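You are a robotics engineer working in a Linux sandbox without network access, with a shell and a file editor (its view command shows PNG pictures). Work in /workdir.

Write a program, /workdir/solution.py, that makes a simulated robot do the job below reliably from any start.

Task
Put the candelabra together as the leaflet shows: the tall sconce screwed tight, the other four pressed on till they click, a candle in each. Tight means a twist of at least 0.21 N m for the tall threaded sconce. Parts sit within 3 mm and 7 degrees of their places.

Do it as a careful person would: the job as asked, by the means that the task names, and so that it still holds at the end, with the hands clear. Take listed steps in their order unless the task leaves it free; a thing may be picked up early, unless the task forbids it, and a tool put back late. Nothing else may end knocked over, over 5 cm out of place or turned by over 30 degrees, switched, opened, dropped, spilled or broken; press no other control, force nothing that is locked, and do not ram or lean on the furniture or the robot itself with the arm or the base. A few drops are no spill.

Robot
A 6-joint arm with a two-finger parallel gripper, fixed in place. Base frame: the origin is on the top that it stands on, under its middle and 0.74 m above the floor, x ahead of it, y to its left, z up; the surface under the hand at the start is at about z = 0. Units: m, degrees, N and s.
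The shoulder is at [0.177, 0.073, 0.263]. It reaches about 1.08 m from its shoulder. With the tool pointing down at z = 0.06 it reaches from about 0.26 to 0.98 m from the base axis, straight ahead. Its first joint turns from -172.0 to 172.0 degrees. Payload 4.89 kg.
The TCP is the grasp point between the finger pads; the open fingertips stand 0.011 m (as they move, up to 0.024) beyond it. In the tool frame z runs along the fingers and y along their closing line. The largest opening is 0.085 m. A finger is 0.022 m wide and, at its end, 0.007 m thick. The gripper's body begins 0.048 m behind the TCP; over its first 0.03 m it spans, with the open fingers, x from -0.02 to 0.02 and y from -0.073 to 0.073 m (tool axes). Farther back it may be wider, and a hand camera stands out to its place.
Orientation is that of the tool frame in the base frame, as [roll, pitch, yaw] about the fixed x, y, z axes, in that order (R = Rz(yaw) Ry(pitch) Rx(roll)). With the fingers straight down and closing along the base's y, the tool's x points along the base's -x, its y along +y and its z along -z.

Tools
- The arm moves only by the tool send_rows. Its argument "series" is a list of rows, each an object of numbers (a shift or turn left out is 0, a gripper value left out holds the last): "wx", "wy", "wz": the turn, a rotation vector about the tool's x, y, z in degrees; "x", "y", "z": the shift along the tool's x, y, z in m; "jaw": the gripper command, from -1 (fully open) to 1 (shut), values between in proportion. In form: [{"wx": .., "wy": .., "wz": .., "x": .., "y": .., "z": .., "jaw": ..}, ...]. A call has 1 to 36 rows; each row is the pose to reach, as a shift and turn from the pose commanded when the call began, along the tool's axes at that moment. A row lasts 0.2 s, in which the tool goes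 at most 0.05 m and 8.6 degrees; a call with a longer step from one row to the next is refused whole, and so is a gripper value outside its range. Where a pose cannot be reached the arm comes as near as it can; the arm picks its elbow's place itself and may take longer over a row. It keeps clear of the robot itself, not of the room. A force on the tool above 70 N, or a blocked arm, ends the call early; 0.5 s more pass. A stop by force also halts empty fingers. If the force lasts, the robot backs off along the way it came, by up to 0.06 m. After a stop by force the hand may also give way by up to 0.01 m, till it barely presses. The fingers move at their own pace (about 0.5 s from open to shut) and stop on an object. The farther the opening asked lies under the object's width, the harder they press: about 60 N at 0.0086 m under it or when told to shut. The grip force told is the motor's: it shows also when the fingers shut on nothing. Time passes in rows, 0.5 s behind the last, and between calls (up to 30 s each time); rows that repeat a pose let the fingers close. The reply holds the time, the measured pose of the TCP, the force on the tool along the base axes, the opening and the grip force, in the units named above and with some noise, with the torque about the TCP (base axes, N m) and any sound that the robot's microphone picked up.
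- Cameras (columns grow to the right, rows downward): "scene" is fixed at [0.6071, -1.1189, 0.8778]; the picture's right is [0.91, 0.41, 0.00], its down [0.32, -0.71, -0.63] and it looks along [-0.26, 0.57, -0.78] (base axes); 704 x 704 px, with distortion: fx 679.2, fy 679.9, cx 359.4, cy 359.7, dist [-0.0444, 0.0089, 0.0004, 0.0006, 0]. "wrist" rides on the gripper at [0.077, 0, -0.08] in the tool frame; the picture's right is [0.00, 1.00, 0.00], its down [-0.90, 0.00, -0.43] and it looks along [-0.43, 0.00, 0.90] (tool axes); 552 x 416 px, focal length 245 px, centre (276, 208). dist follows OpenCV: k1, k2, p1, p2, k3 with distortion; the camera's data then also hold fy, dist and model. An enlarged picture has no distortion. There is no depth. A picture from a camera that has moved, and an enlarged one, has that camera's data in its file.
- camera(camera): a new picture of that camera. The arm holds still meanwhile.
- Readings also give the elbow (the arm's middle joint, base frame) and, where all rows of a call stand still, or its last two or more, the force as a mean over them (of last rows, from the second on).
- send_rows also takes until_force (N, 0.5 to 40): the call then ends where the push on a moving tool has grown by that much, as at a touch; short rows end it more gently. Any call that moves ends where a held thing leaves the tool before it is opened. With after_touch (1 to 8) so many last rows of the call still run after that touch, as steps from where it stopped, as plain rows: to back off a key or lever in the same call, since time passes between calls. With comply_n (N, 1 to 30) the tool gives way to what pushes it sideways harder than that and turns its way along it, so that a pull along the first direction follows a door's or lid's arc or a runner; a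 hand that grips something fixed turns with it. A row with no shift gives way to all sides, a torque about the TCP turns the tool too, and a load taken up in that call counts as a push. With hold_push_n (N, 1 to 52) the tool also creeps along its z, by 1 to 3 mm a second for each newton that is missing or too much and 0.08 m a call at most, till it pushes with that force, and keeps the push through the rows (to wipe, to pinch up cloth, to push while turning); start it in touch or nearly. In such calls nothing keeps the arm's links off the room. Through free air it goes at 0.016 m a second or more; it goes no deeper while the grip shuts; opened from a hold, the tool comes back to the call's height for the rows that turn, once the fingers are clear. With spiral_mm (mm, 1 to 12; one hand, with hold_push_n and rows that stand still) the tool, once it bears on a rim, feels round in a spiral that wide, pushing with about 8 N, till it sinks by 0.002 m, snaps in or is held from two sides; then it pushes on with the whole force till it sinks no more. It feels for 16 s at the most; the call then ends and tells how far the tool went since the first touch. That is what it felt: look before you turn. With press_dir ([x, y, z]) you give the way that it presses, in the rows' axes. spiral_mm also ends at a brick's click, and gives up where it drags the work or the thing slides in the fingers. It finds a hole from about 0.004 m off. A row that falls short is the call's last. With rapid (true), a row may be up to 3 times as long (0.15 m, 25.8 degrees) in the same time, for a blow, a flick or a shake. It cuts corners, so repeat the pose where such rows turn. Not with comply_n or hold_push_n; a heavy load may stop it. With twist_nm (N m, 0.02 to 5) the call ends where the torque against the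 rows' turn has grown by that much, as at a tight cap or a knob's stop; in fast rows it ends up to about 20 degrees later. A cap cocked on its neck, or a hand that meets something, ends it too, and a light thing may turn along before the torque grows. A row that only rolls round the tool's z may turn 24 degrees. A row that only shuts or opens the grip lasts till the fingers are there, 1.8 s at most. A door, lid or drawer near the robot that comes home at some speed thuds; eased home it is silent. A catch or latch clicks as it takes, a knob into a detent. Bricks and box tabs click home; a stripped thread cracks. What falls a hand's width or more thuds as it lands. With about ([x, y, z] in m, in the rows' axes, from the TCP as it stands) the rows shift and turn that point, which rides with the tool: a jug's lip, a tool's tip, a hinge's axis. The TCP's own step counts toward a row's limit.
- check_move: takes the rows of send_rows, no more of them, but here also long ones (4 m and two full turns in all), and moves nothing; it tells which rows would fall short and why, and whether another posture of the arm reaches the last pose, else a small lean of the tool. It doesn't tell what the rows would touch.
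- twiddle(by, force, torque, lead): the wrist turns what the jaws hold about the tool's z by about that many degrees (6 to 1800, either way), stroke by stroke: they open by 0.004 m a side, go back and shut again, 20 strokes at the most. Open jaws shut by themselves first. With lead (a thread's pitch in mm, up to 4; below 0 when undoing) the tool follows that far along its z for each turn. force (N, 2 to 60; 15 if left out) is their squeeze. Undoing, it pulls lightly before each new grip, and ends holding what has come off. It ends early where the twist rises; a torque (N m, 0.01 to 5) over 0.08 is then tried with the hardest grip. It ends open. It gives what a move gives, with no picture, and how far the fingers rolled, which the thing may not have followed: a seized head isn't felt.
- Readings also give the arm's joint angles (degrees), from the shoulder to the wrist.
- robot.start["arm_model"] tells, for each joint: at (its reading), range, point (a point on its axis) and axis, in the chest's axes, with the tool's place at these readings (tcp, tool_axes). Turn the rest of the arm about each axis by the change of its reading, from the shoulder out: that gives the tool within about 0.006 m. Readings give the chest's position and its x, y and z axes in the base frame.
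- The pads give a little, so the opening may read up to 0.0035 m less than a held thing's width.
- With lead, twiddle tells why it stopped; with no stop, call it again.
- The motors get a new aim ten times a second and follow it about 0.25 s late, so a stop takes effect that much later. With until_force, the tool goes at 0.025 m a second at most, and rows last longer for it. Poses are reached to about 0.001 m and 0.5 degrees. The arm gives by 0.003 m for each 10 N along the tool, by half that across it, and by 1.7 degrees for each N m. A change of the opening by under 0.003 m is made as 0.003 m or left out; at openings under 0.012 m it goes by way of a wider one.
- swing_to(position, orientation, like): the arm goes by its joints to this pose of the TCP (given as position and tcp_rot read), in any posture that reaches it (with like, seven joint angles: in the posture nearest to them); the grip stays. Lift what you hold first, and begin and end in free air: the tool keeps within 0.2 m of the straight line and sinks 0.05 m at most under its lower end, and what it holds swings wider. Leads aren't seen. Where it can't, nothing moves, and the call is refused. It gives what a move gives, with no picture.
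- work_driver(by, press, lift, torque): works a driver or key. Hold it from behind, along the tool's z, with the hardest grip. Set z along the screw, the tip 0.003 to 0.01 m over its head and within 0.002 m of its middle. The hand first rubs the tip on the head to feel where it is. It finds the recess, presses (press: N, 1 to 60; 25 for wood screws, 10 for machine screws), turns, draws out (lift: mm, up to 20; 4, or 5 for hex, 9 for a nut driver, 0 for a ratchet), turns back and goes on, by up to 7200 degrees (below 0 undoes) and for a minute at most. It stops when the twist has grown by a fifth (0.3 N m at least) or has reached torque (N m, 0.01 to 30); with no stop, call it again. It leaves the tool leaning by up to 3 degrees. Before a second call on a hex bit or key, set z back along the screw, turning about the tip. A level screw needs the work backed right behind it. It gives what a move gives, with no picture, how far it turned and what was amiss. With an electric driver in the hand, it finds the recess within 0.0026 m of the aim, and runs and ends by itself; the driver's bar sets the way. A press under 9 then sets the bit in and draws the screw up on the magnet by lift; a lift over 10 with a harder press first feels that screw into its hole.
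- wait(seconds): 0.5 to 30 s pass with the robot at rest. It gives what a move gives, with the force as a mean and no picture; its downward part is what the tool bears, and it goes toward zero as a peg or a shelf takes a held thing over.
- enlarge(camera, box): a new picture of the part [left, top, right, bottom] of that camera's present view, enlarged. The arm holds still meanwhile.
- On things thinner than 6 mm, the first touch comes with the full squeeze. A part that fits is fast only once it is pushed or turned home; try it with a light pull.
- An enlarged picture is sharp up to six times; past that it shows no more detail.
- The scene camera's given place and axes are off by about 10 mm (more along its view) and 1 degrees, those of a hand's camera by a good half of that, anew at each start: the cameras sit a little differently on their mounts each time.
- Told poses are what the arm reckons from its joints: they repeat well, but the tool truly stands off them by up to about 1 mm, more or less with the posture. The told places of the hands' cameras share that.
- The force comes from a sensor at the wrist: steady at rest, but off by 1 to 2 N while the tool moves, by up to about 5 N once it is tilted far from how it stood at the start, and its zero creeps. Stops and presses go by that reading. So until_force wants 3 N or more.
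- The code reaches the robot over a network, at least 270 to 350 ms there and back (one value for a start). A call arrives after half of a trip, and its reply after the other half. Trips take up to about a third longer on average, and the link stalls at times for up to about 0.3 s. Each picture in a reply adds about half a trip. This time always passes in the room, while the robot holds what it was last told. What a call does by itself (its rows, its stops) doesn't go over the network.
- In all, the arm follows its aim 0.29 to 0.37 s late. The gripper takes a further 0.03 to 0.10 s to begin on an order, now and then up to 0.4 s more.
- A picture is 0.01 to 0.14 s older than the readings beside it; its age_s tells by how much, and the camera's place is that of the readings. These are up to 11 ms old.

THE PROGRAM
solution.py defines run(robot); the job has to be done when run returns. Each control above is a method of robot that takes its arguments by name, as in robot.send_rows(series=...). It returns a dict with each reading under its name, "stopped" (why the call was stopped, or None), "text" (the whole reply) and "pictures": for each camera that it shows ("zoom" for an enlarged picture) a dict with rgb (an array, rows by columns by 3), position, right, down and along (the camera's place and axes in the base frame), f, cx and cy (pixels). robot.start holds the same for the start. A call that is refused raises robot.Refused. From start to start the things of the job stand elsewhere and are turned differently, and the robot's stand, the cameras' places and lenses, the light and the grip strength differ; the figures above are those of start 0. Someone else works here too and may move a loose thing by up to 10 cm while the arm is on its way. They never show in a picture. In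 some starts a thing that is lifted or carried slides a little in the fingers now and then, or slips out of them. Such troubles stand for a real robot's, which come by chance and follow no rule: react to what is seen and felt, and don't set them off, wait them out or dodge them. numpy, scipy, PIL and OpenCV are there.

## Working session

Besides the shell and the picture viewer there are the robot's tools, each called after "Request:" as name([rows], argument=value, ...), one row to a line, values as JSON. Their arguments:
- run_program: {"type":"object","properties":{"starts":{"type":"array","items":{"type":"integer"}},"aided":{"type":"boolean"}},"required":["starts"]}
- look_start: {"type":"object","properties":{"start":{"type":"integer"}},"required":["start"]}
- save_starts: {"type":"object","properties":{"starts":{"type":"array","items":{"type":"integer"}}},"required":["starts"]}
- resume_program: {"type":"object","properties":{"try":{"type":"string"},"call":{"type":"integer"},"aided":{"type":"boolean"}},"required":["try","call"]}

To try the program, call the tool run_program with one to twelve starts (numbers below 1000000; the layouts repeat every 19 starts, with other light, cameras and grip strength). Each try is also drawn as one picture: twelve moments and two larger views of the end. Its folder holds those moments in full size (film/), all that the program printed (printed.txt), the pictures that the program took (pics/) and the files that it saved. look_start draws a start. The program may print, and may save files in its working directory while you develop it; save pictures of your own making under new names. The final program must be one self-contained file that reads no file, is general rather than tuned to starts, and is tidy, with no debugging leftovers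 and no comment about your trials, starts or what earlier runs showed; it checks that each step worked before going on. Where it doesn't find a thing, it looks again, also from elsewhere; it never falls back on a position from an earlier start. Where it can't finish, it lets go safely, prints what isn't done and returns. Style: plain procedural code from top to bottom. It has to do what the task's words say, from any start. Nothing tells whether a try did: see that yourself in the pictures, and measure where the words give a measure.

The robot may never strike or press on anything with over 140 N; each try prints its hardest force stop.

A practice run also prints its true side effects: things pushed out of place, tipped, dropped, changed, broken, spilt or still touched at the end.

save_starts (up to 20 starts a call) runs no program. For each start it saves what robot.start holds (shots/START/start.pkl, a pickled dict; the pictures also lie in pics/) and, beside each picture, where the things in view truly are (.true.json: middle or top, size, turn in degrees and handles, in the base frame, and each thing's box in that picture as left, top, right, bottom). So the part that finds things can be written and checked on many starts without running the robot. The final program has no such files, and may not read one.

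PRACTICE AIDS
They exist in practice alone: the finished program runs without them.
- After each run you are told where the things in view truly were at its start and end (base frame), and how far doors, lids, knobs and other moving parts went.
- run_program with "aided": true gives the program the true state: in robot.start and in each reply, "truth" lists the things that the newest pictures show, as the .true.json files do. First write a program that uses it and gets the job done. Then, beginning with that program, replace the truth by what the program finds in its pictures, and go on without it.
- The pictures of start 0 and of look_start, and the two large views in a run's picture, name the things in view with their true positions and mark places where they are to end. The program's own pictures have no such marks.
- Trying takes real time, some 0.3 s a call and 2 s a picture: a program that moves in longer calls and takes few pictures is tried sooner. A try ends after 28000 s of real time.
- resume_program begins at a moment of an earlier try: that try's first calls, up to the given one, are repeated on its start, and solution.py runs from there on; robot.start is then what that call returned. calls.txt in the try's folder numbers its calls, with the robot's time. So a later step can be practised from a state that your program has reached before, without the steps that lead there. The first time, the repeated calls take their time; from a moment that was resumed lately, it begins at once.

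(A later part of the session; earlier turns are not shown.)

```bash
cd /workdir; cat src/h_*.py src/z_*.py
```

```text
# ---------------------------------------------------------------- handling parts

def second_look(job, thing, doubt, scales=(1.5, 0.8, 0.5, 0.3), target=None, radius=None):
    """Fit a thing to a new picture taken from where the hand is."""
    view = photograph(job, middle_of(thing) if target is None else target, radius or thing.kind.mesh.radius + 0.012)
    seen = fit(job, thing, [view], doubt, scales)
    note(job, 'second', seen, [view], ((middle_of(seen) - middle_of(thing)) / MM).round(1))  # dev
    return seen


def grip_part(job, part, plan):
    """Close the fingers on a part, after a last look to see that it is still there."""
    name, part.T = part.kind.name, plan.frame
    set_fingers(job, plan.width + plan.play)
    go_to(job, part.T @ plan.grip @ shift(z=-APPROACH))
    seen = second_look(job, part, (1, 0.1, 0.3, 0.5))
    if seen.match < 0.65 * part.match or norm(middle_of(seen) - middle_of(part)) > 4 * MM:
        raise RuntimeError(f'the {name} is not where it was')
    goal = seen.T @ plan.grip
    settle_at(job, goal @ shift(z=-APPROACH))
    if feel_to(job, goal, 6) and norm((tool_pose(job) - goal)[:3, 3]) > 2 * MM:
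        raise RuntimeError(f'the fingers met something on the way to the {name}')
    settle_at(job, goal)
    set_fingers(job, 0)
    if not -3.5 * MM < job.reading['width'] - plan.width < 2 * MM:
        raise RuntimeError(f'the fingers did not close on the {name} as they should')
    job.held, job.held_width = part, plan.width
    job.grasp = pose((inverse(tool_pose(job)) @ goal)[:3, 3] * [1, 0, 1]) @ inverse(plan.grip)


def lift(job):
    """Raise the held part by feel, as far as there is room."""
    start = tool_pose(job)
    goals = shift(z=np.array([0.075, 0.05, 0.03])) @ start
    clear = clearance(obstacles(job), goals, job.held_width, held_points(job)) > 2 * MM
    if feel_to(job, goals[np.argmax(clear) if clear.any() else -1], 9):
        raise RuntimeError(f'the {job.held.kind.name} does not come free')


def let_go(job):
    """Open the fingers a little and draw them back."""
    width = job.held_width if job.held else job.reading['width']
    job.held = None
    set_fingers(job, width + PLAY)
    feel_to(job, drawn_in(tool_pose(job) @ shift(z=-APPROACH)), 10)


def measure_grasp(job):
    """See how the held part sits in the fingers, in which it may have slid."""
    part = job.held
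    view = photograph(job, middle_of(part), part.kind.mesh.radius + 0.015)
    held = fit(job, part, [view], (0.4, 1.5, 0.4, 0.4), (1, 0.5, 0.3))
    slid = fit(job, part, [view], (4, 6, 8, 2), (5, 3, 1.5, 0.8, 0.5, 0.3))
    seen = slid if slid.match > held.match + 0.15 else held
    note(job, 'grasp', seen, [view], '%.2f %.2f %s' % (held.match, slid.match, (middle_of(seen) - middle_of(part)) / MM))  # dev
    part.T, job.grasp = seen.T, inverse(tool_pose(job)) @ seen.T


def set_down(job):
    """Stand the held part on a free flat spot, as nearly upright as the hand can."""
    part = job.held
    for tilt in part.kind.rests:
        place = best_place(job, part, rest_places(job, part, tilt), inverse(job.grasp), job.held_width)
        if place is not None:
            goal = place @ inverse(job.grasp)
            go_to(job, shift(z=0.03) @ goal)
            if not feel_to(job, shift(z=-0.012) @ goal, 4):
                raise RuntimeError(f'there is nothing under the {part.kind.name}')
            if (tool_pose(job) - goal)[2, 3] > 0.02:
                raise RuntimeError(f'something is in the way of the {part.kind.name}')
            part.T = pose((tool_pose(job) - goal)[:3, 3] * [1, 1, 0]) @ place
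            return let_go(job)
    raise RuntimeError(f'there is no place to put the {part.kind.name} down')


def move_to_better_rest(job, part):
    """Move a part that cannot be gripped for fitting to a free spot, turning it towards upright.

    Where it cannot be gripped at all, the nearest of the parts that hem it in is moved instead.
    """
    away = {other: norm((middle_of(other) - middle_of(part))[:2]) for other in loose_parts(job)}
    for other in sorted(away, key=away.get):
        if other is part or away[other] < 0.15 and locate(job, other):
            for tilt in other.kind.rests:
                plan = plan_grip(job, other, rest_places(job, other, tilt))
                if plan:
                    grip_part(job, other, plan)
                    lift(job)
                    return set_down(job)
    raise RuntimeError(f'the {part.kind.name} cannot be gripped where it lies')


def move_foot(job, place):
    """Carry the foot just clear of the table, so that it only slides if the grip is too weak for it."""
    foot = job.foot
    places = make_places(place @ turn('z', np.arange(0, 360, 90)))
    plan = plan_grip(job, foot, places)
    if not plan:
        raise RuntimeError('the foot cannot be gripped where it stands')
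    grip_part(job, foot, plan)
    start, goal = tool_pose(job), best_place(job, foot, places, plan.grip, plan.width) @ plan.grip
    height = max(start[2, 3], goal[2, 3]) + 0.022
    first, last = (shift(z=height - T[2, 3]) @ T for T in (start, goal))
    feel_to(job, first, 40)
    if leg_is_clear(obstacles(job), straight_leg(first, last), plan.width, held_points(job), True):
        feel_to(job, last, 30)
    else:
        travel(job, last)
    feel_to(job, shift(z=goal[2, 3] - 0.012 - tool_pose(job)[2, 3]) @ tool_pose(job), 12)
    let_go(job)


# ---------------------------------------------------------------- the steps of the leaflet

SIDESTEPS = [(1, 1), (-1, -1), (1, -1), (-1, 1), (2, 0), (-2, 0), (0, 2), (0, -2), (0, 0)]


def stand_foot(job):
    """See to it that the foot stands flat with room round it."""
    job.foot = job.foot or find_part(job, FOOT)
    for _ in range(4):
        place, stays = foot_place(job)
        note(job, 'place', Record(kind=FOOT, T=place, match=0, sight=0), [], stays)  # dev
        if stays:
            job.foot.T = place
            return job.foot
        move_foot(job, place)
        if not measure_foot(job, job.foot):
            follow_foot(job)
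    raise RuntimeError('the foot does not stand well')


def misfit(seat, part):
    """How far a part is from its seat: sideways, in height and in angle."""
    offset = inverse(seat_pose(seat)) @ part.T
    heading = 0 if part.kind.mesh.round else np.degrees(np.arcsin(min(abs(offset[1, 0]), 1)))
    return norm(offset[:2, 3]), offset[2, 3], max(tilt_of(offset), heading)


def bring_over(job, seat):
    """Carry the held part to just above its seat, and line it up there by sight."""
    part, parent, depth = job.held, seat.on.part, seat.kind.depth * MM
    place = best_place(job, part, seat_places(seat), inverse(job.grasp), job.held_width)
    if place is None:
        raise RuntimeError(f'the seat of the {part.kind.name} is out of reach')
    offset = inverse(parent.T) @ place
    go_to(job, shift(z=depth + HOVER) @ place @ inverse(job.grasp))
    target, radius = (None, None) if parent.kind.mesh.round else (place[:3, 3], 0.045)
    seen = second_look(job, parent, (1.2, 0.3, 0.2, 0.5 if parent.kind.mesh.round else 2), (2.5, 1.5, 0.8, 0.5, 0.3), target, radius)
    if seen.match < 0.4:
        raise RuntimeError(f'the {parent.kind.name} is not where it was')
    set_pose(job, parent, seen.T)
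    measure_grasp(job)
    home = parent.T @ offset @ inverse(job.grasp)
    settle_at(job, shift(z=depth + HOVER) @ home)
    if not feel_to(job, shift(z=depth + 8 * MM) @ home, 4):
        settle_at(job, shift(z=depth + 8 * MM) @ home)


def sinks_in(job, seat):
    """Lower the held part, giving way sideways, for as long as it goes; tell whether it came down to its seat."""
    part = job.held
    for _ in range(5):
        if not feel_to(job, shift(z=-misfit(seat, part)[1] - 6 * MM) @ tool_pose(job), 4):
            raise RuntimeError(f'the {part.kind.name} has missed its seat')
        touched = misfit(seat, part)[1]
        bear_down(job, 8, hold_push_n=5, comply_n=2)
        sideways, height, _ = misfit(seat, part)
        note(job, 'lower', Record(kind=part.kind, T=part.T, match=0, sight=0), [], np.array(misfit(seat, part)) / [MM, MM, 1])  # dev
        if height < part.kind.slack * MM or touched - height < 2 * MM:
            break
    return height < part.kind.slack * MM and sideways < 8 * MM


def lower_onto(job, seat):
    """Put the held part on its seat; where it catches, lift it and try a little to one side."""
    part = job.held
    above = shift(z=(part.kind.depth + 4) * MM - misfit(seat, part)[1]) @ job.aim
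    for x, y in SIDESTEPS:
        if sinks_in(job, seat):
            return
        feel_to(job, shift(z=(above - job.aim)[2, 3]) @ job.aim, 12)
        settle_at(job, shift(x * MM, y * MM) @ above)
    raise RuntimeError(f'the {part.kind.name} does not go onto its seat')


def press_on(job):
    """Press the held sconce ever harder until it clicks; if no click is heard, try it with a light pull."""
    for force in (16, 24, 30, 36, 42, 48, 52):
        bear_down(job, 12, hold_push_n=force, comply_n=3)
        if job.clicked:
            break
    bear_down(job, 12, hold_push_n=1, comply_n=2)
    if not job.clicked and not feel_to(job, shift(z=5 * MM) @ job.aim, 3):
        raise RuntimeError('the drip sconce does not click on')


def screw_on(job, seat, grip):
    """Run the sconce down from the start of its thread, turning it from right above, and tighten it."""
    part, job.held = job.held, None
    set_fingers(job, job.held_width + PLAY)
    settle_at(job, squared(part.T, seat_pose(seat), UP) @ grip)
    for _ in range(9):
        if take_reading(job, job.robot.twiddle(by=360, force=30, torque=0.42, lead=1.25))['stopped']:
            break
    set_fingers(job, 0)
    part.T = tool_pose(job) @ inverse(grip)
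    if not any(send(job, job.aim @ turn('z', np.arange(0.5, 15, 0.5)), twist_nm=0.4)['stopped'] for _ in range(2)):
        raise RuntimeError('the tall sconce does not come tight')


def sits_in(seat, part):
    sideways, height, angle = misfit(seat, part)
    return part.kind is seat.kind and sideways < 3.5 * MM and abs(height) < 3 * MM and angle < 6


def is_seated(job, seat, part):
    """Whether a look from the hand's place, or failing that a closer one, shows the part in its seat."""
    seen = second_look(job, part, (1.2, 1.5, 1.5, 2))
    note(job, 'seated', Record(kind=part.kind, T=seen.T, match=0, sight=0), [], np.array(misfit(seat, seen)) / [MM, MM, 1])  # dev
    if seen.match > 0.5 and sits_in(seat, seen):
        part.T = seen.T
        return True
    return locate(job, part) and sits_in(seat, part)


def fit_part(job, seat):
    """Fetch a part for this seat, put it there and make it fast."""
    for _ in range(10):
        part = find_part(job, seat.kind)
        plan = plan_grip(job, part, seat_places(seat))
        if plan:
            break
        move_to_better_rest(job, part)
    else:
        raise RuntimeError(f'the {seat.kind.name} cannot be gripped for fitting')
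    sideways, height, angle = misfit(seat, part)
    grip_part(job, part, plan)
    job.clicked = False
    if sideways > 3 * MM or height > seat.kind.slack * MM or angle > 6:
        lift(job)
        bring_over(job, seat)
    lower_onto(job, seat)
    if part.kind is DRIP_SCONCE:
        press_on(job)
    if part.kind is TALL_SCONCE:
        screw_on(job, seat, plan.grip)
    let_go(job)
    part.T = squared(part.T, seat_pose(seat), [1, 1, 0])
    if not is_seated(job, seat, part):
        raise RuntimeError(f'the {seat.kind.name} does not sit right')
    part.T, part.parent = squared(part.T, seat_pose(seat), [1, 1, 0]), seat.on.part
    if part.kind is TALL_SCONCE:
        measure_foot(job, job.foot)
    return part


def put_down_safely(job):
    """Get the hand empty and clear."""
    if job.held and job.held is not job.foot:
        if not feel_to(job, drawn_in(shift(z=0.075) @ tool_pose(job)), 9):
            look_around(job, tool_pose(job)[:3, 3] * [1, 1, 0])
            measure_grasp(job)
            return set_down(job)
    let_go(job)


def persist(job, step, *details):
    """Do a step; after a mishap empty the hand, look things over and try again."""
    job.shunned = []
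    for attempt in range(8):
        try:
            if attempt:
                job.shunned.append(job.goal)
                job.lost_at.append(tool_pose(job)[:3, 3] * [1, 1, 0])
                put_down_safely(job)
                if job.foot:
                    follow_foot(job)
                    if not any(thing.parent for thing in job.things):
                        stand_foot(job)
            return step(job, *details)
        except (RuntimeError, job.robot.Refused) as mishap:
            print(f'Trying again: {mishap}.')
    raise RuntimeError('too many mishaps')


def plan_seats():
    """The seats in the leaflet's order: which kind goes where on the part of which other seat."""
    def seat(kind, on, z, x=0, heading=0):
        return Record(kind=kind, on=on, offset=shift(x * MM, 0, z * MM) @ turn('z', heading), part=None)

    foot = seat(FOOT, None, 0)
    long_arm, short_arm = seat(LONG_ARM, foot, 56), seat(SHORT_ARM, foot, 98, heading=90)
    tall = seat(TALL_SCONCE, foot, 108)
    drips = [seat(DRIP_SCONCE, arm, 10, side * arm.kind.pin) for arm in (short_arm, long_arm) for side in (1, -1)]
    candles = [seat(CANDLE, drip, 12) for drip in drips[::-1]] + [seat(CANDLE, tall, 21)]
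    return [foot, long_arm, seat(BEAD, foot, 66), short_arm, tall, *drips, *candles]


def check_candles(job, seats):
    """Look at each candle once more, and mark its seat as empty if it is no longer in it."""
    for seat in seats:
        if seat.kind is CANDLE:
            look_at(job, middle_of(seat.part), 0.08)
            if not is_seated(job, seat, seat.part):
                seat.part.parent, seat.part = None, None


def run(robot):
    job = Record(robot=robot, reading=robot.start, things=[], foot=None, held=None, clicked=False,
                 mount=pose(), balance=1.0, told_offsets=[], lost_at=[], tried_at=[], dice=np.random.default_rng(0))
    job.aim = job.goal = tool_pose(job)
    seats = plan_seats()
    resume(job, seats)  # dev
    try:
        persist(job, survey)
        for _ in range(3):
            for seat in seats:
                if not seat.part:
                    seat.part = persist(job, fit_part, seat) if seat.on else persist(job, stand_foot)
                    checkpoint(job, seats)  # dev
            persist(job, check_candles, seats)
            if all(seat.part for seat in seats):
                break
    except (RuntimeError, robot.Refused) as mishap:
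        print(f'Giving up: {mishap}.')
    try:
        if job.held:
            put_down_safely(job)
        travel(job, drawn_in(shift(z=max(0.4 - tool_pose(job)[2, 3], 0)) @ tool_pose(job)))
    except (RuntimeError, robot.Refused) as mishap:
        print(f'The hand may not be clear: {mishap}.')
    missing = [seat.kind.name for seat in seats if not seat.part]
    print('Not fitted: ' + ', '.join(missing) + '.' if missing else 'The candelabra is put together.')
    finish(job, seats)  # dev


import pickle as _pickle, time as _time
np.set_printoptions(suppress=True, precision=1, linewidth=220)
DEV = Record(calls=0, last='', truth={}, notes=[], log=None, resumed=False, seen=[], drops=[])
_NAMES = {'iron candelabra foot': 'foot', 'long cross arm': 'long arm', 'short cross arm': 'short arm', 'short red candle': 'candle',
          'oak spacer bead': 'bead', 'drip sconce': 'drip sconce', 'tall threaded sconce': 'tall sconce', 'blue felt board': 'board'}
_KINDS = {k.name: k for k in (*PARTS, BOARD, LEAFLET, STAND)}


def _log(text, show=False):
    if DEV.log is None:
        DEV.log = open('trace.txt', 'w')
    DEV.log.write(text + '\n'); DEV.log.flush()
    if show: print(text)


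class _Spy:
    def __init__(self, robot):
        self._r = robot
    def __getattr__(self, name):
        value = getattr(self._r, name)
        if name in ('start', 'Refused'): return value
        def call(**kw):
            DEV.calls += 1
            r = value(**kw)
            t = r.get('truth')
            if t is not None:
                DEV.truth = t['things'] if isinstance(t, dict) else t
                DEV.seen += [u for u in DEV.truth if not any(v['name'] == u['name'] and norm(np.subtract(u['centre'], v['centre'])) < 0.01 for v in DEV.seen)]
            if 'position' in r:
                o = {k: (np.round(v, 2).tolist() if k == 'press_dir' else v) for k, v in kw.items() if k != 'series'}
                rows = kw.get('series') or [{}]
                _log('%4d %6.1f %s n%d %s %s -> p%s r%s f%s t%s w%.1f g%.0f %s %s' % (
                    DEV.calls, r['time_s'], name[:4], len(rows), o or '', ('jaw%.2f' % rows[-1]['jaw']) if 'jaw' in rows[-1] else '', np.array(r['position']) / MM,
                    np.array(r['tcp_rot']), np.array(r.get('mean force', r.get('ft_force'))), r['torque'], r['width'] / MM, r['grasp_force'],
                    r.get('heard', ''), (r['stopped'] or '')[:70]))
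            return r
        return call


def trace(job, *a):
    pass


def note(job, tag, found, views, extra=''):
    c = apply(found.T, found.kind.mesh.middle)[0]
    ts = [t for t in DEV.truth if _NAMES.get(t['name']) == found.kind.name]
    err = ''
    if ts and views:
        t = min(ts, key=lambda t: norm(np.array(t['centre']) - c))
        err = ' err %s ttilt %s tyaw %s' % ((c - t['centre']) / MM, t['tilt'], t['yaw'])
    _log('# %d [%d] %.0fs %s %s at %s tilt %.1f yaw %.1f m%.2f s%.2f %s%s' % (len(DEV.notes), DEV.calls, job.reading['time_s'], tag, found.kind.name, c / MM, tilt_of(found.T),
         np.degrees(np.arctan2(found.T[1, 0], found.T[0, 0])), found.match, found.sight, extra, err))
    DEV.notes.append(dict(tag=tag, kind=found.kind.name, T=found.T, mount=job.mount, balance=job.balance, things=[(t.kind.name, t.T) for t in job.things],
                          held=job.things.index(job.held) if job.held else None, truth=DEV.truth, table=getattr(job, 'table_room', None) if tag == 'survey' else None,
                          views=[dict(png=cv2.imencode('.png', v.rgb)[1], told=v.told, tool=v.hand.T, width=2 * (v.hand.kind.solids[0][1] - 3.7 * MM), f=v.f, centre=v.centre) for v in views]))


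def checkpoint(job, seats):
    n = sum(bool(s.part) for s in seats)
    _log('## checkpoint %d after call %d, %.0f s, cpu %.0f' % (n, DEV.calls, job.reading['time_s'], _time.process_time()))
    ix = lambda t: job.things.index(t) if t in job.things else None
    _pickle.dump(dict(things=[(t.kind.name, t.T, ix(t.parent)) for t in job.things], seats=[ix(s.part) for s in seats], foot=ix(job.foot), calls=DEV.calls,
                      **{k: getattr(job, k) for k in ('mount', 'balance', 'told_offsets', 'lost_at', 'tried_at', 'table_room')}), open('check%d.pkl' % n, 'wb'))


def resume(job, seats):
    job.robot = _Spy(job.robot)
    if RESUME:
        d = _pickle.loads(RESUME)
        job.things = [Record(kind=_KINDS[k], T=np.array(T), parent=None, match=0.6) for k, T, _ in d['things']]
        for t, (_, _, p) in zip(job.things, d['things']): t.parent = None if p is None else job.things[p]
        for s, p in zip(seats, d['seats']): s.part = None if p is None else job.things[p]
        job.foot = job.things[d['foot']]; DEV.calls = d['calls']
        for k in ('mount', 'balance', 'told_offsets', 'lost_at', 'tried_at', 'table_room'): setattr(job, k, d[k])
        globals()['survey'] = lambda job: None


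def finish(job, seats):
    _pickle.dump(DEV.notes, open('notes.pkl', 'wb'))
    print('time %.0f calls %d cpu %.0f' % (job.reading['time_s'], DEV.calls, _time.process_time()))


_run = run
def run(robot):
    try:
        _run(robot)
    except Exception:
        _pickle.dump(DEV.notes, open('notes.pkl', 'wb'))
        raise

RESUME = None

OFFSET = False
_bring_over = bring_over
def bring_over(job, seat):
    _bring_over(job, seat)
    if OFFSET:
        a = job.dice.uniform(0, 2 * np.pi); r = MM * {DRIP_SCONCE: 2, CANDLE: 3}.get(seat.kind, 2.5)
        _log('## offset %.1f %.1f' % (r * np.cos(a) / MM, r * np.sin(a) / MM))
        settle_at(job, shift(r * np.cos(a), r * np.sin(a)) @ job.aim)

SURVEY_ONLY = False
_stand_foot = stand_foot
def stand_foot(job):
    if not SURVEY_ONLY: return _stand_foot(job)
    def compare(tag):
        left, out = loose_parts(job) + ([job.foot] if job.foot else []), []
        for t in DEV.seen:
            k = _NAMES.get(t['name'])
            if k in (None, 'board'): continue
            p = min(left, key=lambda p: norm(middle_of(p) - t['centre']), default=None)
            d = norm(middle_of(p) - t['centre']) if p else 9
            if d > 0.03: out.append('MISSING %s %s' % (k, t['centre'])); continue
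            left.remove(p)
            tt = abs(tilt_of(p.T) - t['tilt']); tt = min(tt, abs(180 - tt)) if k == 'bead' else tt
            if p.kind.name != k or d > (0.012 if tag == 'survey' else 0.0028) or tt > (25 if tag == 'survey' else 3.5): out.append('%s as %s d%.0f tilt %.0f/%d' % (k, p.kind.name, d / MM, tilt_of(p.T), t['tilt']))
        print(tag, out, 'EXTRA' if left else '', [(p.kind.name, (middle_of(p) / MM).round().tolist()) for p in left])
    compare('survey')
    job.foot = find_part(job, FOOT); ok = True; ms = ['foot %.2f %s' % (job.foot.match, ok)]
    todo = [p for p in loose_parts(job) if p.kind is not CANDLE] + things_of(job, CANDLE)[:1]
    for p in todo:
        if p in job.things: ms.append('%s %s' % (p.kind.name[:5], '%.2f' % p.match if locate(job, p) else 'FAIL'))
    print(ms, 'bal', job.balance.round(2).tolist(), 'grip?'); job.things = [t for t in job.things if t.kind is not CANDLE or t in todo]
    DEV.seen = [t for t in DEV.seen if 'candle' not in t['name'] or norm(middle_of(todo[-1]) - t['centre']) < 0.03]
    compare('locate')
    finish(job, [])
    raise SystemExit_()
class SystemExit_(Exception): pass
_run2 = run
def run(robot):
    try: _run2(robot)
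    except SystemExit_: pass

DROPS = []
_travel = travel
def travel(job, goal):
    if job.held and job.held.kind.name in DROPS and job.dice.uniform() < 0.7:
        legs = find_route(job, job.aim, goal, job.reading['width'], held_points(job))
        if legs:
            DROPS.remove(job.held.kind.name)
            k = int(np.argmax([leg_rows(leg, 0.04)[-1] for leg in legs]))
            for leg in legs[:k]: follow(job, leg)
            follow(job, legs[k][:max(2, int(len(legs[k]) * job.dice.uniform(0.1, 1)))])
            lost, job.held = job.held, None
            _log('## DROP %s at %s' % (lost.kind.name, middle_of(lost) / MM))
            set_fingers(job, job.held_width + 0.012); set_fingers(job, 0); job.held = lost
            take_reading(job, job.reading)
    return _travel(job, goal)
```

```bash
cd /workdir; ls runs/033_start43 runs/033_start50; grep -n '^#' runs/033_start43/trace.txt | tail -60; cat tmp/nv.py tmp/p0.py
```

```text
runs/033_start43:
calls.txt
check1.pkl
check2.pkl
check3.pkl
check4.pkl
film
film.png
notes.pkl
pics
printed.txt
solution.py
trace.txt

runs/033_start50:
calls.txt
check1.pkl
film
film.png
notes.pkl
pics
printed.txt
solution.py
trace.txt
68:# 11 [85] 227s lower long arm at [ 240.2 -539.7  113.9] tilt 0.3 yaw 14.6 m0.00 s0.00 [ 0.8 36.9  0.3]
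71:# 12 [87] 233s lower long arm at [ 240.3 -539.7   74.8] tilt 0.2 yaw 14.6 m0.00 s0.00 [ 0.9 -2.2  0.2]
74:# 13 [90] 240s second long arm at [ 239.2 -540.1   76.9] tilt 0.1 yaw 14.7 m0.75 s0.79 [-1.1 -0.4 -0.1] err [ 0.2 -0.1  2.9] ttilt 0 tyaw -165.0
75:# 14 [90] 240s seated long arm at [ 239.2 -540.1   76.9] tilt 0.1 yaw 14.7 m0.00 s0.00 [ 0.4 -0.1  0.1]
76:## checkpoint 2 after call 90, 240 s, cpu 32
81:# 15 [96] 252s locate bead at [ 199.9 -750.    27.8] tilt 0.4 yaw -0.5 m0.80 s1.00 2 err [-0.1 -0.   2.8] ttilt 0 tyaw 90.0
82:# 16 [96] 252s rested bead at [ 200.  -750.5   25. ] tilt 0.0 yaw -0.6 m0.00 s0.00 2.8 err [-0.  -0.5  0. ] ttilt 0 tyaw 90.0
85:# 17 [99] 257s second bead at [ 199.8 -751.7   25. ] tilt 0.2 yaw -95.5 m0.69 s1.00 [-0.2 -1.2  0. ] err [-0.2 -1.7  0. ] ttilt 0 tyaw 90.0
91:# 18 [105] 273s second foot at [ 238.8 -539.8   72.6] tilt 0.1 yaw 14.7 m0.79 s0.81 [-0.6 -0.   0.1] err [-0.2  0.2  3.6] ttilt 0 tyaw 15.0
92:# 19 [106] 273s grasp bead at [ 239.  -539.   209.5] tilt 0.2 yaw -90.3 m0.65 s0.94 0.65 0.70 [-0.1  0.5  1.9] err [ 0.  -1.   1.5] ttilt 0 tyaw 95.0
97:# 20 [110] 286s lower bead at [ 238.7 -540.3   92.7] tilt 0.2 yaw -90.3 m0.00 s0.00 [ 0.5 -1.9  0.3]
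100:# 21 [113] 292s second bead at [ 238.7 -539.5   93.1] tilt 0.5 yaw -90.5 m0.80 s0.81 [-0.   0.8 -1.4] err [-0.3 -0.5  2.1] ttilt 0 tyaw 95.0
101:# 22 [113] 292s seated bead at [ 238.7 -539.5   93.1] tilt 0.5 yaw -90.5 m0.00 s0.00 [ 0.2 -1.4  0.4]
102:## checkpoint 3 after call 113, 292 s, cpu 34
106:# 23 [118] 304s locate short arm at [ 120.1 -314.7   21.1] tilt 1.2 yaw -90.0 m0.79 s1.00 2 err [0.1 0.3 3.1] ttilt 0 tyaw 90.0
107:# 24 [118] 304s rested short arm at [ 119.8 -313.9   17.5] tilt 0.0 yaw -90.1 m0.00 s0.00 3.6 err [-0.2  1.1 -0.5] ttilt 0 tyaw 90.0
114:# 25 [125] 324s second short arm at [ 119.6 -313.5   17.5] tilt 0.0 yaw -90.0 m0.62 s1.00 [-0.2  0.4 -0. ] err [-0.4  1.5 -0.5] ttilt 0 tyaw 90.0
127:# 26 [139] 361s locate short arm at [ 460.1 -280.9   12.2] tilt 1.5 yaw -59.7 m0.78 s1.00 2 err [0.1 0.1 3.2] ttilt 0 tyaw 120.0
128:# 27 [139] 361s rested short arm at [ 460.2 -280.6    8.5] tilt 0.0 yaw -59.7 m0.00 s0.00 3.7 err [ 0.2  0.4 -0.5] ttilt 0 tyaw 120.0
132:# 28 [143] 372s second short arm at [ 459.9 -280.6    8.5] tilt 0.0 yaw -59.6 m0.72 s0.95 [-0.3 -0.  -0. ] err [-0.1  0.4 -0.5] ttilt 0 tyaw 120.0
139:# 29 [150] 389s second foot at [ 238.6 -539.3   72.6] tilt 0.1 yaw 14.7 m0.92 s0.30 [-0.2  0.5  0. ] err [-0.4  0.7  3.6] ttilt 0 tyaw 15.0
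140:# 30 [151] 389s grasp short arm at [ 239.4 -539.3  204.3] tilt 0.3 yaw -75.3 m0.69 s0.80 0.69 0.74 [0.  0.4 3.8] err [0.4 1.7 3.3] ttilt 0 tyaw 105.0
145:# 31 [155] 401s lower short arm at [ 239.  -538.9  119.1] tilt 0.3 yaw -75.3 m0.00 s0.00 [0.5 0.1 0.3]
148:# 32 [158] 406s second short arm at [ 238.9 -539.3  119.3] tilt 0.5 yaw -75.1 m0.69 s0.95 [-0.  -0.4  0.2] err [-0.1  0.7  3.3] ttilt 0 tyaw 105.0
149:# 33 [158] 406s seated short arm at [ 238.9 -539.3  119.3] tilt 0.5 yaw -75.1 m0.00 s0.00 [0.4 0.2 0.5]
150:## checkpoint 4 after call 158, 406 s, cpu 41
155:# 34 [164] 418s locate tall sconce at [ 340.4 -383.7   21.1] tilt 74.1 yaw -178.1 m0.84 s1.00 2 err [0.4 1.3 3.1] ttilt 73 tyaw 40.0
156:# 35 [164] 418s rested tall sconce at [ 340.1 -383.5   17.5] tilt 74.1 yaw -178.3 m0.00 s0.00 3.6 err [ 0.1  1.5 -0.5] ttilt 73 tyaw 40.0
162:# 36 [170] 434s second tall sconce at [ 342.7 -383.7   17.5] tilt 73.4 yaw -46.6 m0.41 s1.00 [ 2.6 -0.2  0.1] err [ 2.7  1.3 -0.5] ttilt 73 tyaw 40.0
172:# 37 [184] 472s foot foot at [ 238.6 -539.3   72.5] tilt 0.0 yaw 14.8 m0.79 s0.48 [  4.   -3.  -19.1] err [-0.4  0.7  3.5] ttilt 0 tyaw 15.0
178:# 38 [192] 491s locate tall sconce at [ 340.3 -384.    21.4] tilt 73.5 yaw -40.9 m0.86 s1.00 2 err [0.3 1.  3.4] ttilt 73 tyaw 40.0
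179:# 39 [192] 491s rested tall sconce at [ 339.6 -383.2   17.5] tilt 73.5 yaw -40.4 m0.00 s0.00 3.9 err [-0.4  1.8 -0.5] ttilt 73 tyaw 40.0
185:# 40 [198] 509s second tall sconce at [ 342.7 -383.4   17.6] tilt 73.1 yaw -45.2 m0.49 s1.00 [ 3.1 -0.1  0.1] err [ 2.7  1.6 -0.4] ttilt 73 tyaw 40.0
195:# 41 [212] 547s foot foot at [ 238.6 -539.5   72.7] tilt 0.0 yaw 14.8 m0.77 s0.46 [  4.   -3.  -19.1] err [-0.4  0.5  3.7] ttilt 0 tyaw 15.0
201:# 42 [220] 565s locate tall sconce at [ 340.5 -384.2   21.4] tilt 73.6 yaw -47.4 m0.87 s1.00 2 err [0.5 0.8 3.4] ttilt 73 tyaw 40.0
202:# 43 [220] 565s rested tall sconce at [ 339.7 -383.4   17.5] tilt 73.6 yaw -47.2 m0.00 s0.00 3.9 err [-0.3  1.6 -0.5] ttilt 73 tyaw 40.0
208:# 44 [226] 584s second tall sconce at [ 342.3 -384.2   17.5] tilt 73.0 yaw -3.0 m0.52 s1.00 [ 2.6 -0.8  0. ] err [ 2.3  0.8 -0.5] ttilt 73 tyaw 40.0
218:# 45 [240] 621s foot foot at [ 238.7 -539.3   72.7] tilt 0.0 yaw 14.8 m0.75 s0.45 [  4.   -3.  -19.1] err [-0.3  0.7  3.7] ttilt 0 tyaw 15.0
224:# 46 [248] 640s locate tall sconce at [ 340.5 -384.2   21.5] tilt 73.8 yaw -10.5 m0.86 s1.00 2 err [0.5 0.8 3.5] ttilt 73 tyaw 40.0
225:# 47 [248] 640s rested tall sconce at [ 340.5 -384.2   21.5] tilt 73.8 yaw -10.5 m0.00 s0.00 4.0 err [0.5 0.8 3.5] ttilt 73 tyaw 40.0
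231:# 48 [254] 658s second tall sconce at [ 340.1 -384.    21.5] tilt 73.7 yaw -3.4 m0.70 s1.00 [-0.4  0.2 -0. ] err [0.1 1.  3.5] ttilt 73 tyaw 40.0
243:# 49 [267] 695s locate tall sconce at [ 461.7 -276.2   24.8] tilt 0.1 yaw -0.9 m0.77 s1.00 2 err [-0.3  0.8  3.8] ttilt 0 tyaw -104.0
244:# 50 [267] 695s rested tall sconce at [ 462.  -277.4   21. ] tilt 0.0 yaw -0.9 m0.00 s0.00 3.8 err [ 0.  -0.4  0. ] ttilt 0 tyaw -104.0
247:# 51 [270] 699s second tall sconce at [ 463.1 -275.4   21.1] tilt 0.2 yaw 33.4 m0.47 s1.00 [1.  2.  0.1] err [1.1 1.6 0.1] ttilt 0 tyaw -104.0
258:# 52 [285] 740s foot foot at [ 238.8 -539.5   72.8] tilt 0.0 yaw 14.8 m0.76 s0.47 [  4.   -3.  -19.1] err [-0.2  0.5  3.8] ttilt 0 tyaw 15.0
262:# 53 [291] 755s locate tall sconce at [ 461.8 -276.2   24.7] tilt 0.1 yaw 33.2 m0.78 s1.00 2 err [-0.2  0.8  3.7] ttilt 0 tyaw -104.0
263:# 54 [291] 755s rested tall sconce at [ 461.5 -277.2   21. ] tilt 0.0 yaw 33.2 m0.00 s0.00 3.7 err [-0.5 -0.2  0. ] ttilt 0 tyaw -104.0
266:# 55 [294] 759s second tall sconce at [ 460.  -275.4   21.1] tilt 0.1 yaw 164.4 m0.45 s1.00 [-1.5  1.8  0.1] err [-2.   1.6  0.1] ttilt 0 tyaw -104.0
276:# 56 [308] 795s foot foot at [ 238.7 -539.4   72.6] tilt 0.0 yaw 14.8 m0.79 s0.46 [  4.   -3.  -19.1] err [-0.3  0.6  3.6] ttilt 0 tyaw 15.0
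280:# 57 [314] 809s locate tall sconce at [ 461.6 -275.9   24.5] tilt 0.2 yaw 164.5 m0.80 s1.00 2 err [-0.4  1.1  3.5] ttilt 0 tyaw -104.0
281:# 58 [314] 809s rested tall sconce at [ 461.7 -277.1   21. ] tilt 0.0 yaw 165.1 m0.00 s0.00 3.5 err [-0.3 -0.1  0. ] ttilt 0 tyaw -104.0
284:# 59 [317] 815s second tall sconce at [ 460.6 -277.4   21.1] tilt 0.2 yaw -124.3 m0.48 s1.00 [-1.1 -0.3  0.1] err [-1.4 -0.4  0.1] ttilt 0 tyaw -104.0
294:# 60 [331] 850s foot foot at [ 238.6 -539.4   72.6] tilt 0.0 yaw 14.8 m0.77 s0.46 [  4.   -3.  -19.1] err [-0.4  0.6  3.6] ttilt 0 tyaw 15.0
298:# 61 [337] 866s locate tall sconce at [ 461.7 -276.2   24.3] tilt 0.2 yaw -124.7 m0.80 s1.00 2 err [-0.3  0.8  3.3] ttilt 0 tyaw -104.0
299:# 62 [337] 866s rested tall sconce at [ 461.7 -276.4   21. ] tilt 0.0 yaw -124.7 m0.00 s0.00 3.3 err [-0.3  0.6  0. ] ttilt 0 tyaw -104.0
302:# 63 [340] 874s second tall sconce at [ 462.9 -277.5   21.1] tilt 0.2 yaw -50.3 m0.40 s1.00 [ 1.2 -1.1  0.1] err [ 0.9 -0.5  0.1] ttilt 0 tyaw -104.0
312:# 64 [354] 910s foot foot at [ 238.8 -539.4   72.6] tilt 0.0 yaw 14.8 m0.76 s0.48 [  4.   -3.  -19.1] err [-0.2  0.6  3.6] ttilt 0 tyaw 15.0
316:# 65 [360] 927s locate tall sconce at [ 461.8 -276.1   24.5] tilt 0.1 yaw -50.2 m0.79 s1.00 2 err [-0.2  0.9  3.5] ttilt 0 tyaw -104.0
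317:# 66 [360] 927s rested tall sconce at [ 461.8 -276.3   21. ] tilt 0.0 yaw -50.4 m0.00 s0.00 3.5 err [-0.2  0.7  0. ] ttilt 0 tyaw -104.0
321:# 67 [364] 941s second tall sconce at [ 461.4 -274.6   21.1] tilt 0.2 yaw 103.1 m0.46 s1.00 [-0.3  1.8  0.1] err [-0.6  2.4  0.1] ttilt 0 tyaw -104.0
from dev import *
import lib
def notes(run): return pickle.load(open(glob.glob(f'/workdir/runs/{run}*/notes.pkl')[0] if '/' not in run else run,'rb'))
KINDS={k.name:k for k in (*PARTS,BOARD,LEAFLET,STAND)}
def nview(v):
    rgb=cv2.imdecode(v['png'],-1)
    return Record(rgb=rgb,told=v['told'],hand=Record(kind=hand_kind(v['width']),T=v['tool']),f=v['f'],centre=v['centre'],smooth=cv2.GaussianBlur(rgb.astype(np.float32),(0,0),0.9))
def njob(n):
    job=Record(things=[Record(kind=KINDS[k],T=T.copy(),parent=None) for k,T in n['things']],mount=n['mount'],balance=n['balance'],held=None,foot=None,lost_at=[],tried_at=[],shunned=[],dice=np.random.default_rng(0),views=[nview(v) for v in n['views']])
    job.found=Record(kind=KINDS[n['kind']],T=n['T'],parent=None)
    same=[t for t in job.things if t.kind is job.found.kind]
    job.thing=min(same,key=lambda t:norm(middle_of(t)-middle_of(job.found))) if same else None
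    return job
if __name__=='__main__':
    N=notes(sys.argv[1]); ims=[]; labs=[]
    for a in sys.argv[4:]:
        k,_,sel=a.partition(':'); n=N[int(k)]; job=njob(n)
        for i,v in enumerate(job.views):
            if sel and str(i) not in sel: continue
            others=[t for t in job.things if t is not job.thing]
            im=draw(job,v,[t for t in others if t.kind is not STAND] if n['tag'] in('survey','foot') else [],1,blockers=None)
            for u in outline(v,v.told@job.mount,job.found.kind.mesh,job.found.T,others)[1]: cv2.circle(im,(int(u[0]*16),int(u[1]*16)),12,(255,0,255),-1,cv2.LINE_AA,4)
            ims.append(im); labs.append('%s.%d %s'%(k,i,n['tag']))
    sheet(ims,int(sys.argv[2]),int(sys.argv[3]),'tmp/g.png',labs)
from dev import *
def why(job,part,P,w):
    q=joints_for(P)
    if not in_reach(q): return 'reach '+str(np.degrees(q).round())
    pts,extra=hand_points(w); out=[]
    for t in obstacles(job,part):
        g=(distance_to([t],apply(P,pts))-extra); g0=(distance_to([],apply(P,pts))-extra)
        if g.min()<0.003 and g.min()<g0.min(): out.append('%s %.1f@%s'%(t.kind.name,g.min()/MM,(pts[g.argmin()]/MM).round()))
    if g0.min()<0.003: out.append('table %.1f'%(g0.min()/MM))
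    L=link_points(q); g=distance_to(obstacles(job,part),L,0.12)-LINK_RADII
    if g.min()<0.005: out.append('link%d %.1f'%(g.argmin(),g.min()/MM))
    g=norm(apply(P,BODY_POINTS[::5])[:,None]-L[None,:16]).min()-0.06
    if g<0.005: out.append('self %.1f'%(g/MM))
    return ' '.join(out)+' q'+str(np.degrees(q).round())
def setup(s):
    job=loadcal(s); job.things=[t for t in job.things if t.kind is not LEAFLET]
    job.table_room,L=pickle.load(open(f'tmp/chart{s}.pkl','rb')); add_thing(job,LEAFLET,L); job.foot=first(job,FOOT)
    job.reading=dict(position=[0.5,-0.3,0.3],tcp_rot=[180,0,180],width=0.03); return job
if __name__=='__main__':
  for s in (0,12,15,18):
    job=setup(s); p=first(job,LONG_ARM); g=grips_for(p.kind,p.kind.holds[0]); print(s,middle_of(p),yaw_of(p.T))
    for k in np.flatnonzero((g.lean==0)&g.central)[:1]:
        for spin in (0,180):
            for back in (0,0.075): print('  ',spin,back,why(job,p,p.T@turn('z',spin)@g.T[k]@shift(z=-back),0.032))
  for s in (13,15,17):
    job=setup(s); p=first(job,TALL_SCONCE); g=grips_for(p.kind,p.kind.holds[0]); print(s,middle_of(p)*1000,yaw_of(p.T),'board',apply(inverse(first(job,BOARD).T),middle_of(p))*1000)
    for k in range(1,len(g.T),6):
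        for spin in (0,180):
            P=levelled(p.T)@turn('z',spin)@g.T[k]
            if tilt_of(P)>118: print('  ',g.lean[k],spin,round(180-tilt_of(P)),why(job,p,P,0.036))
```

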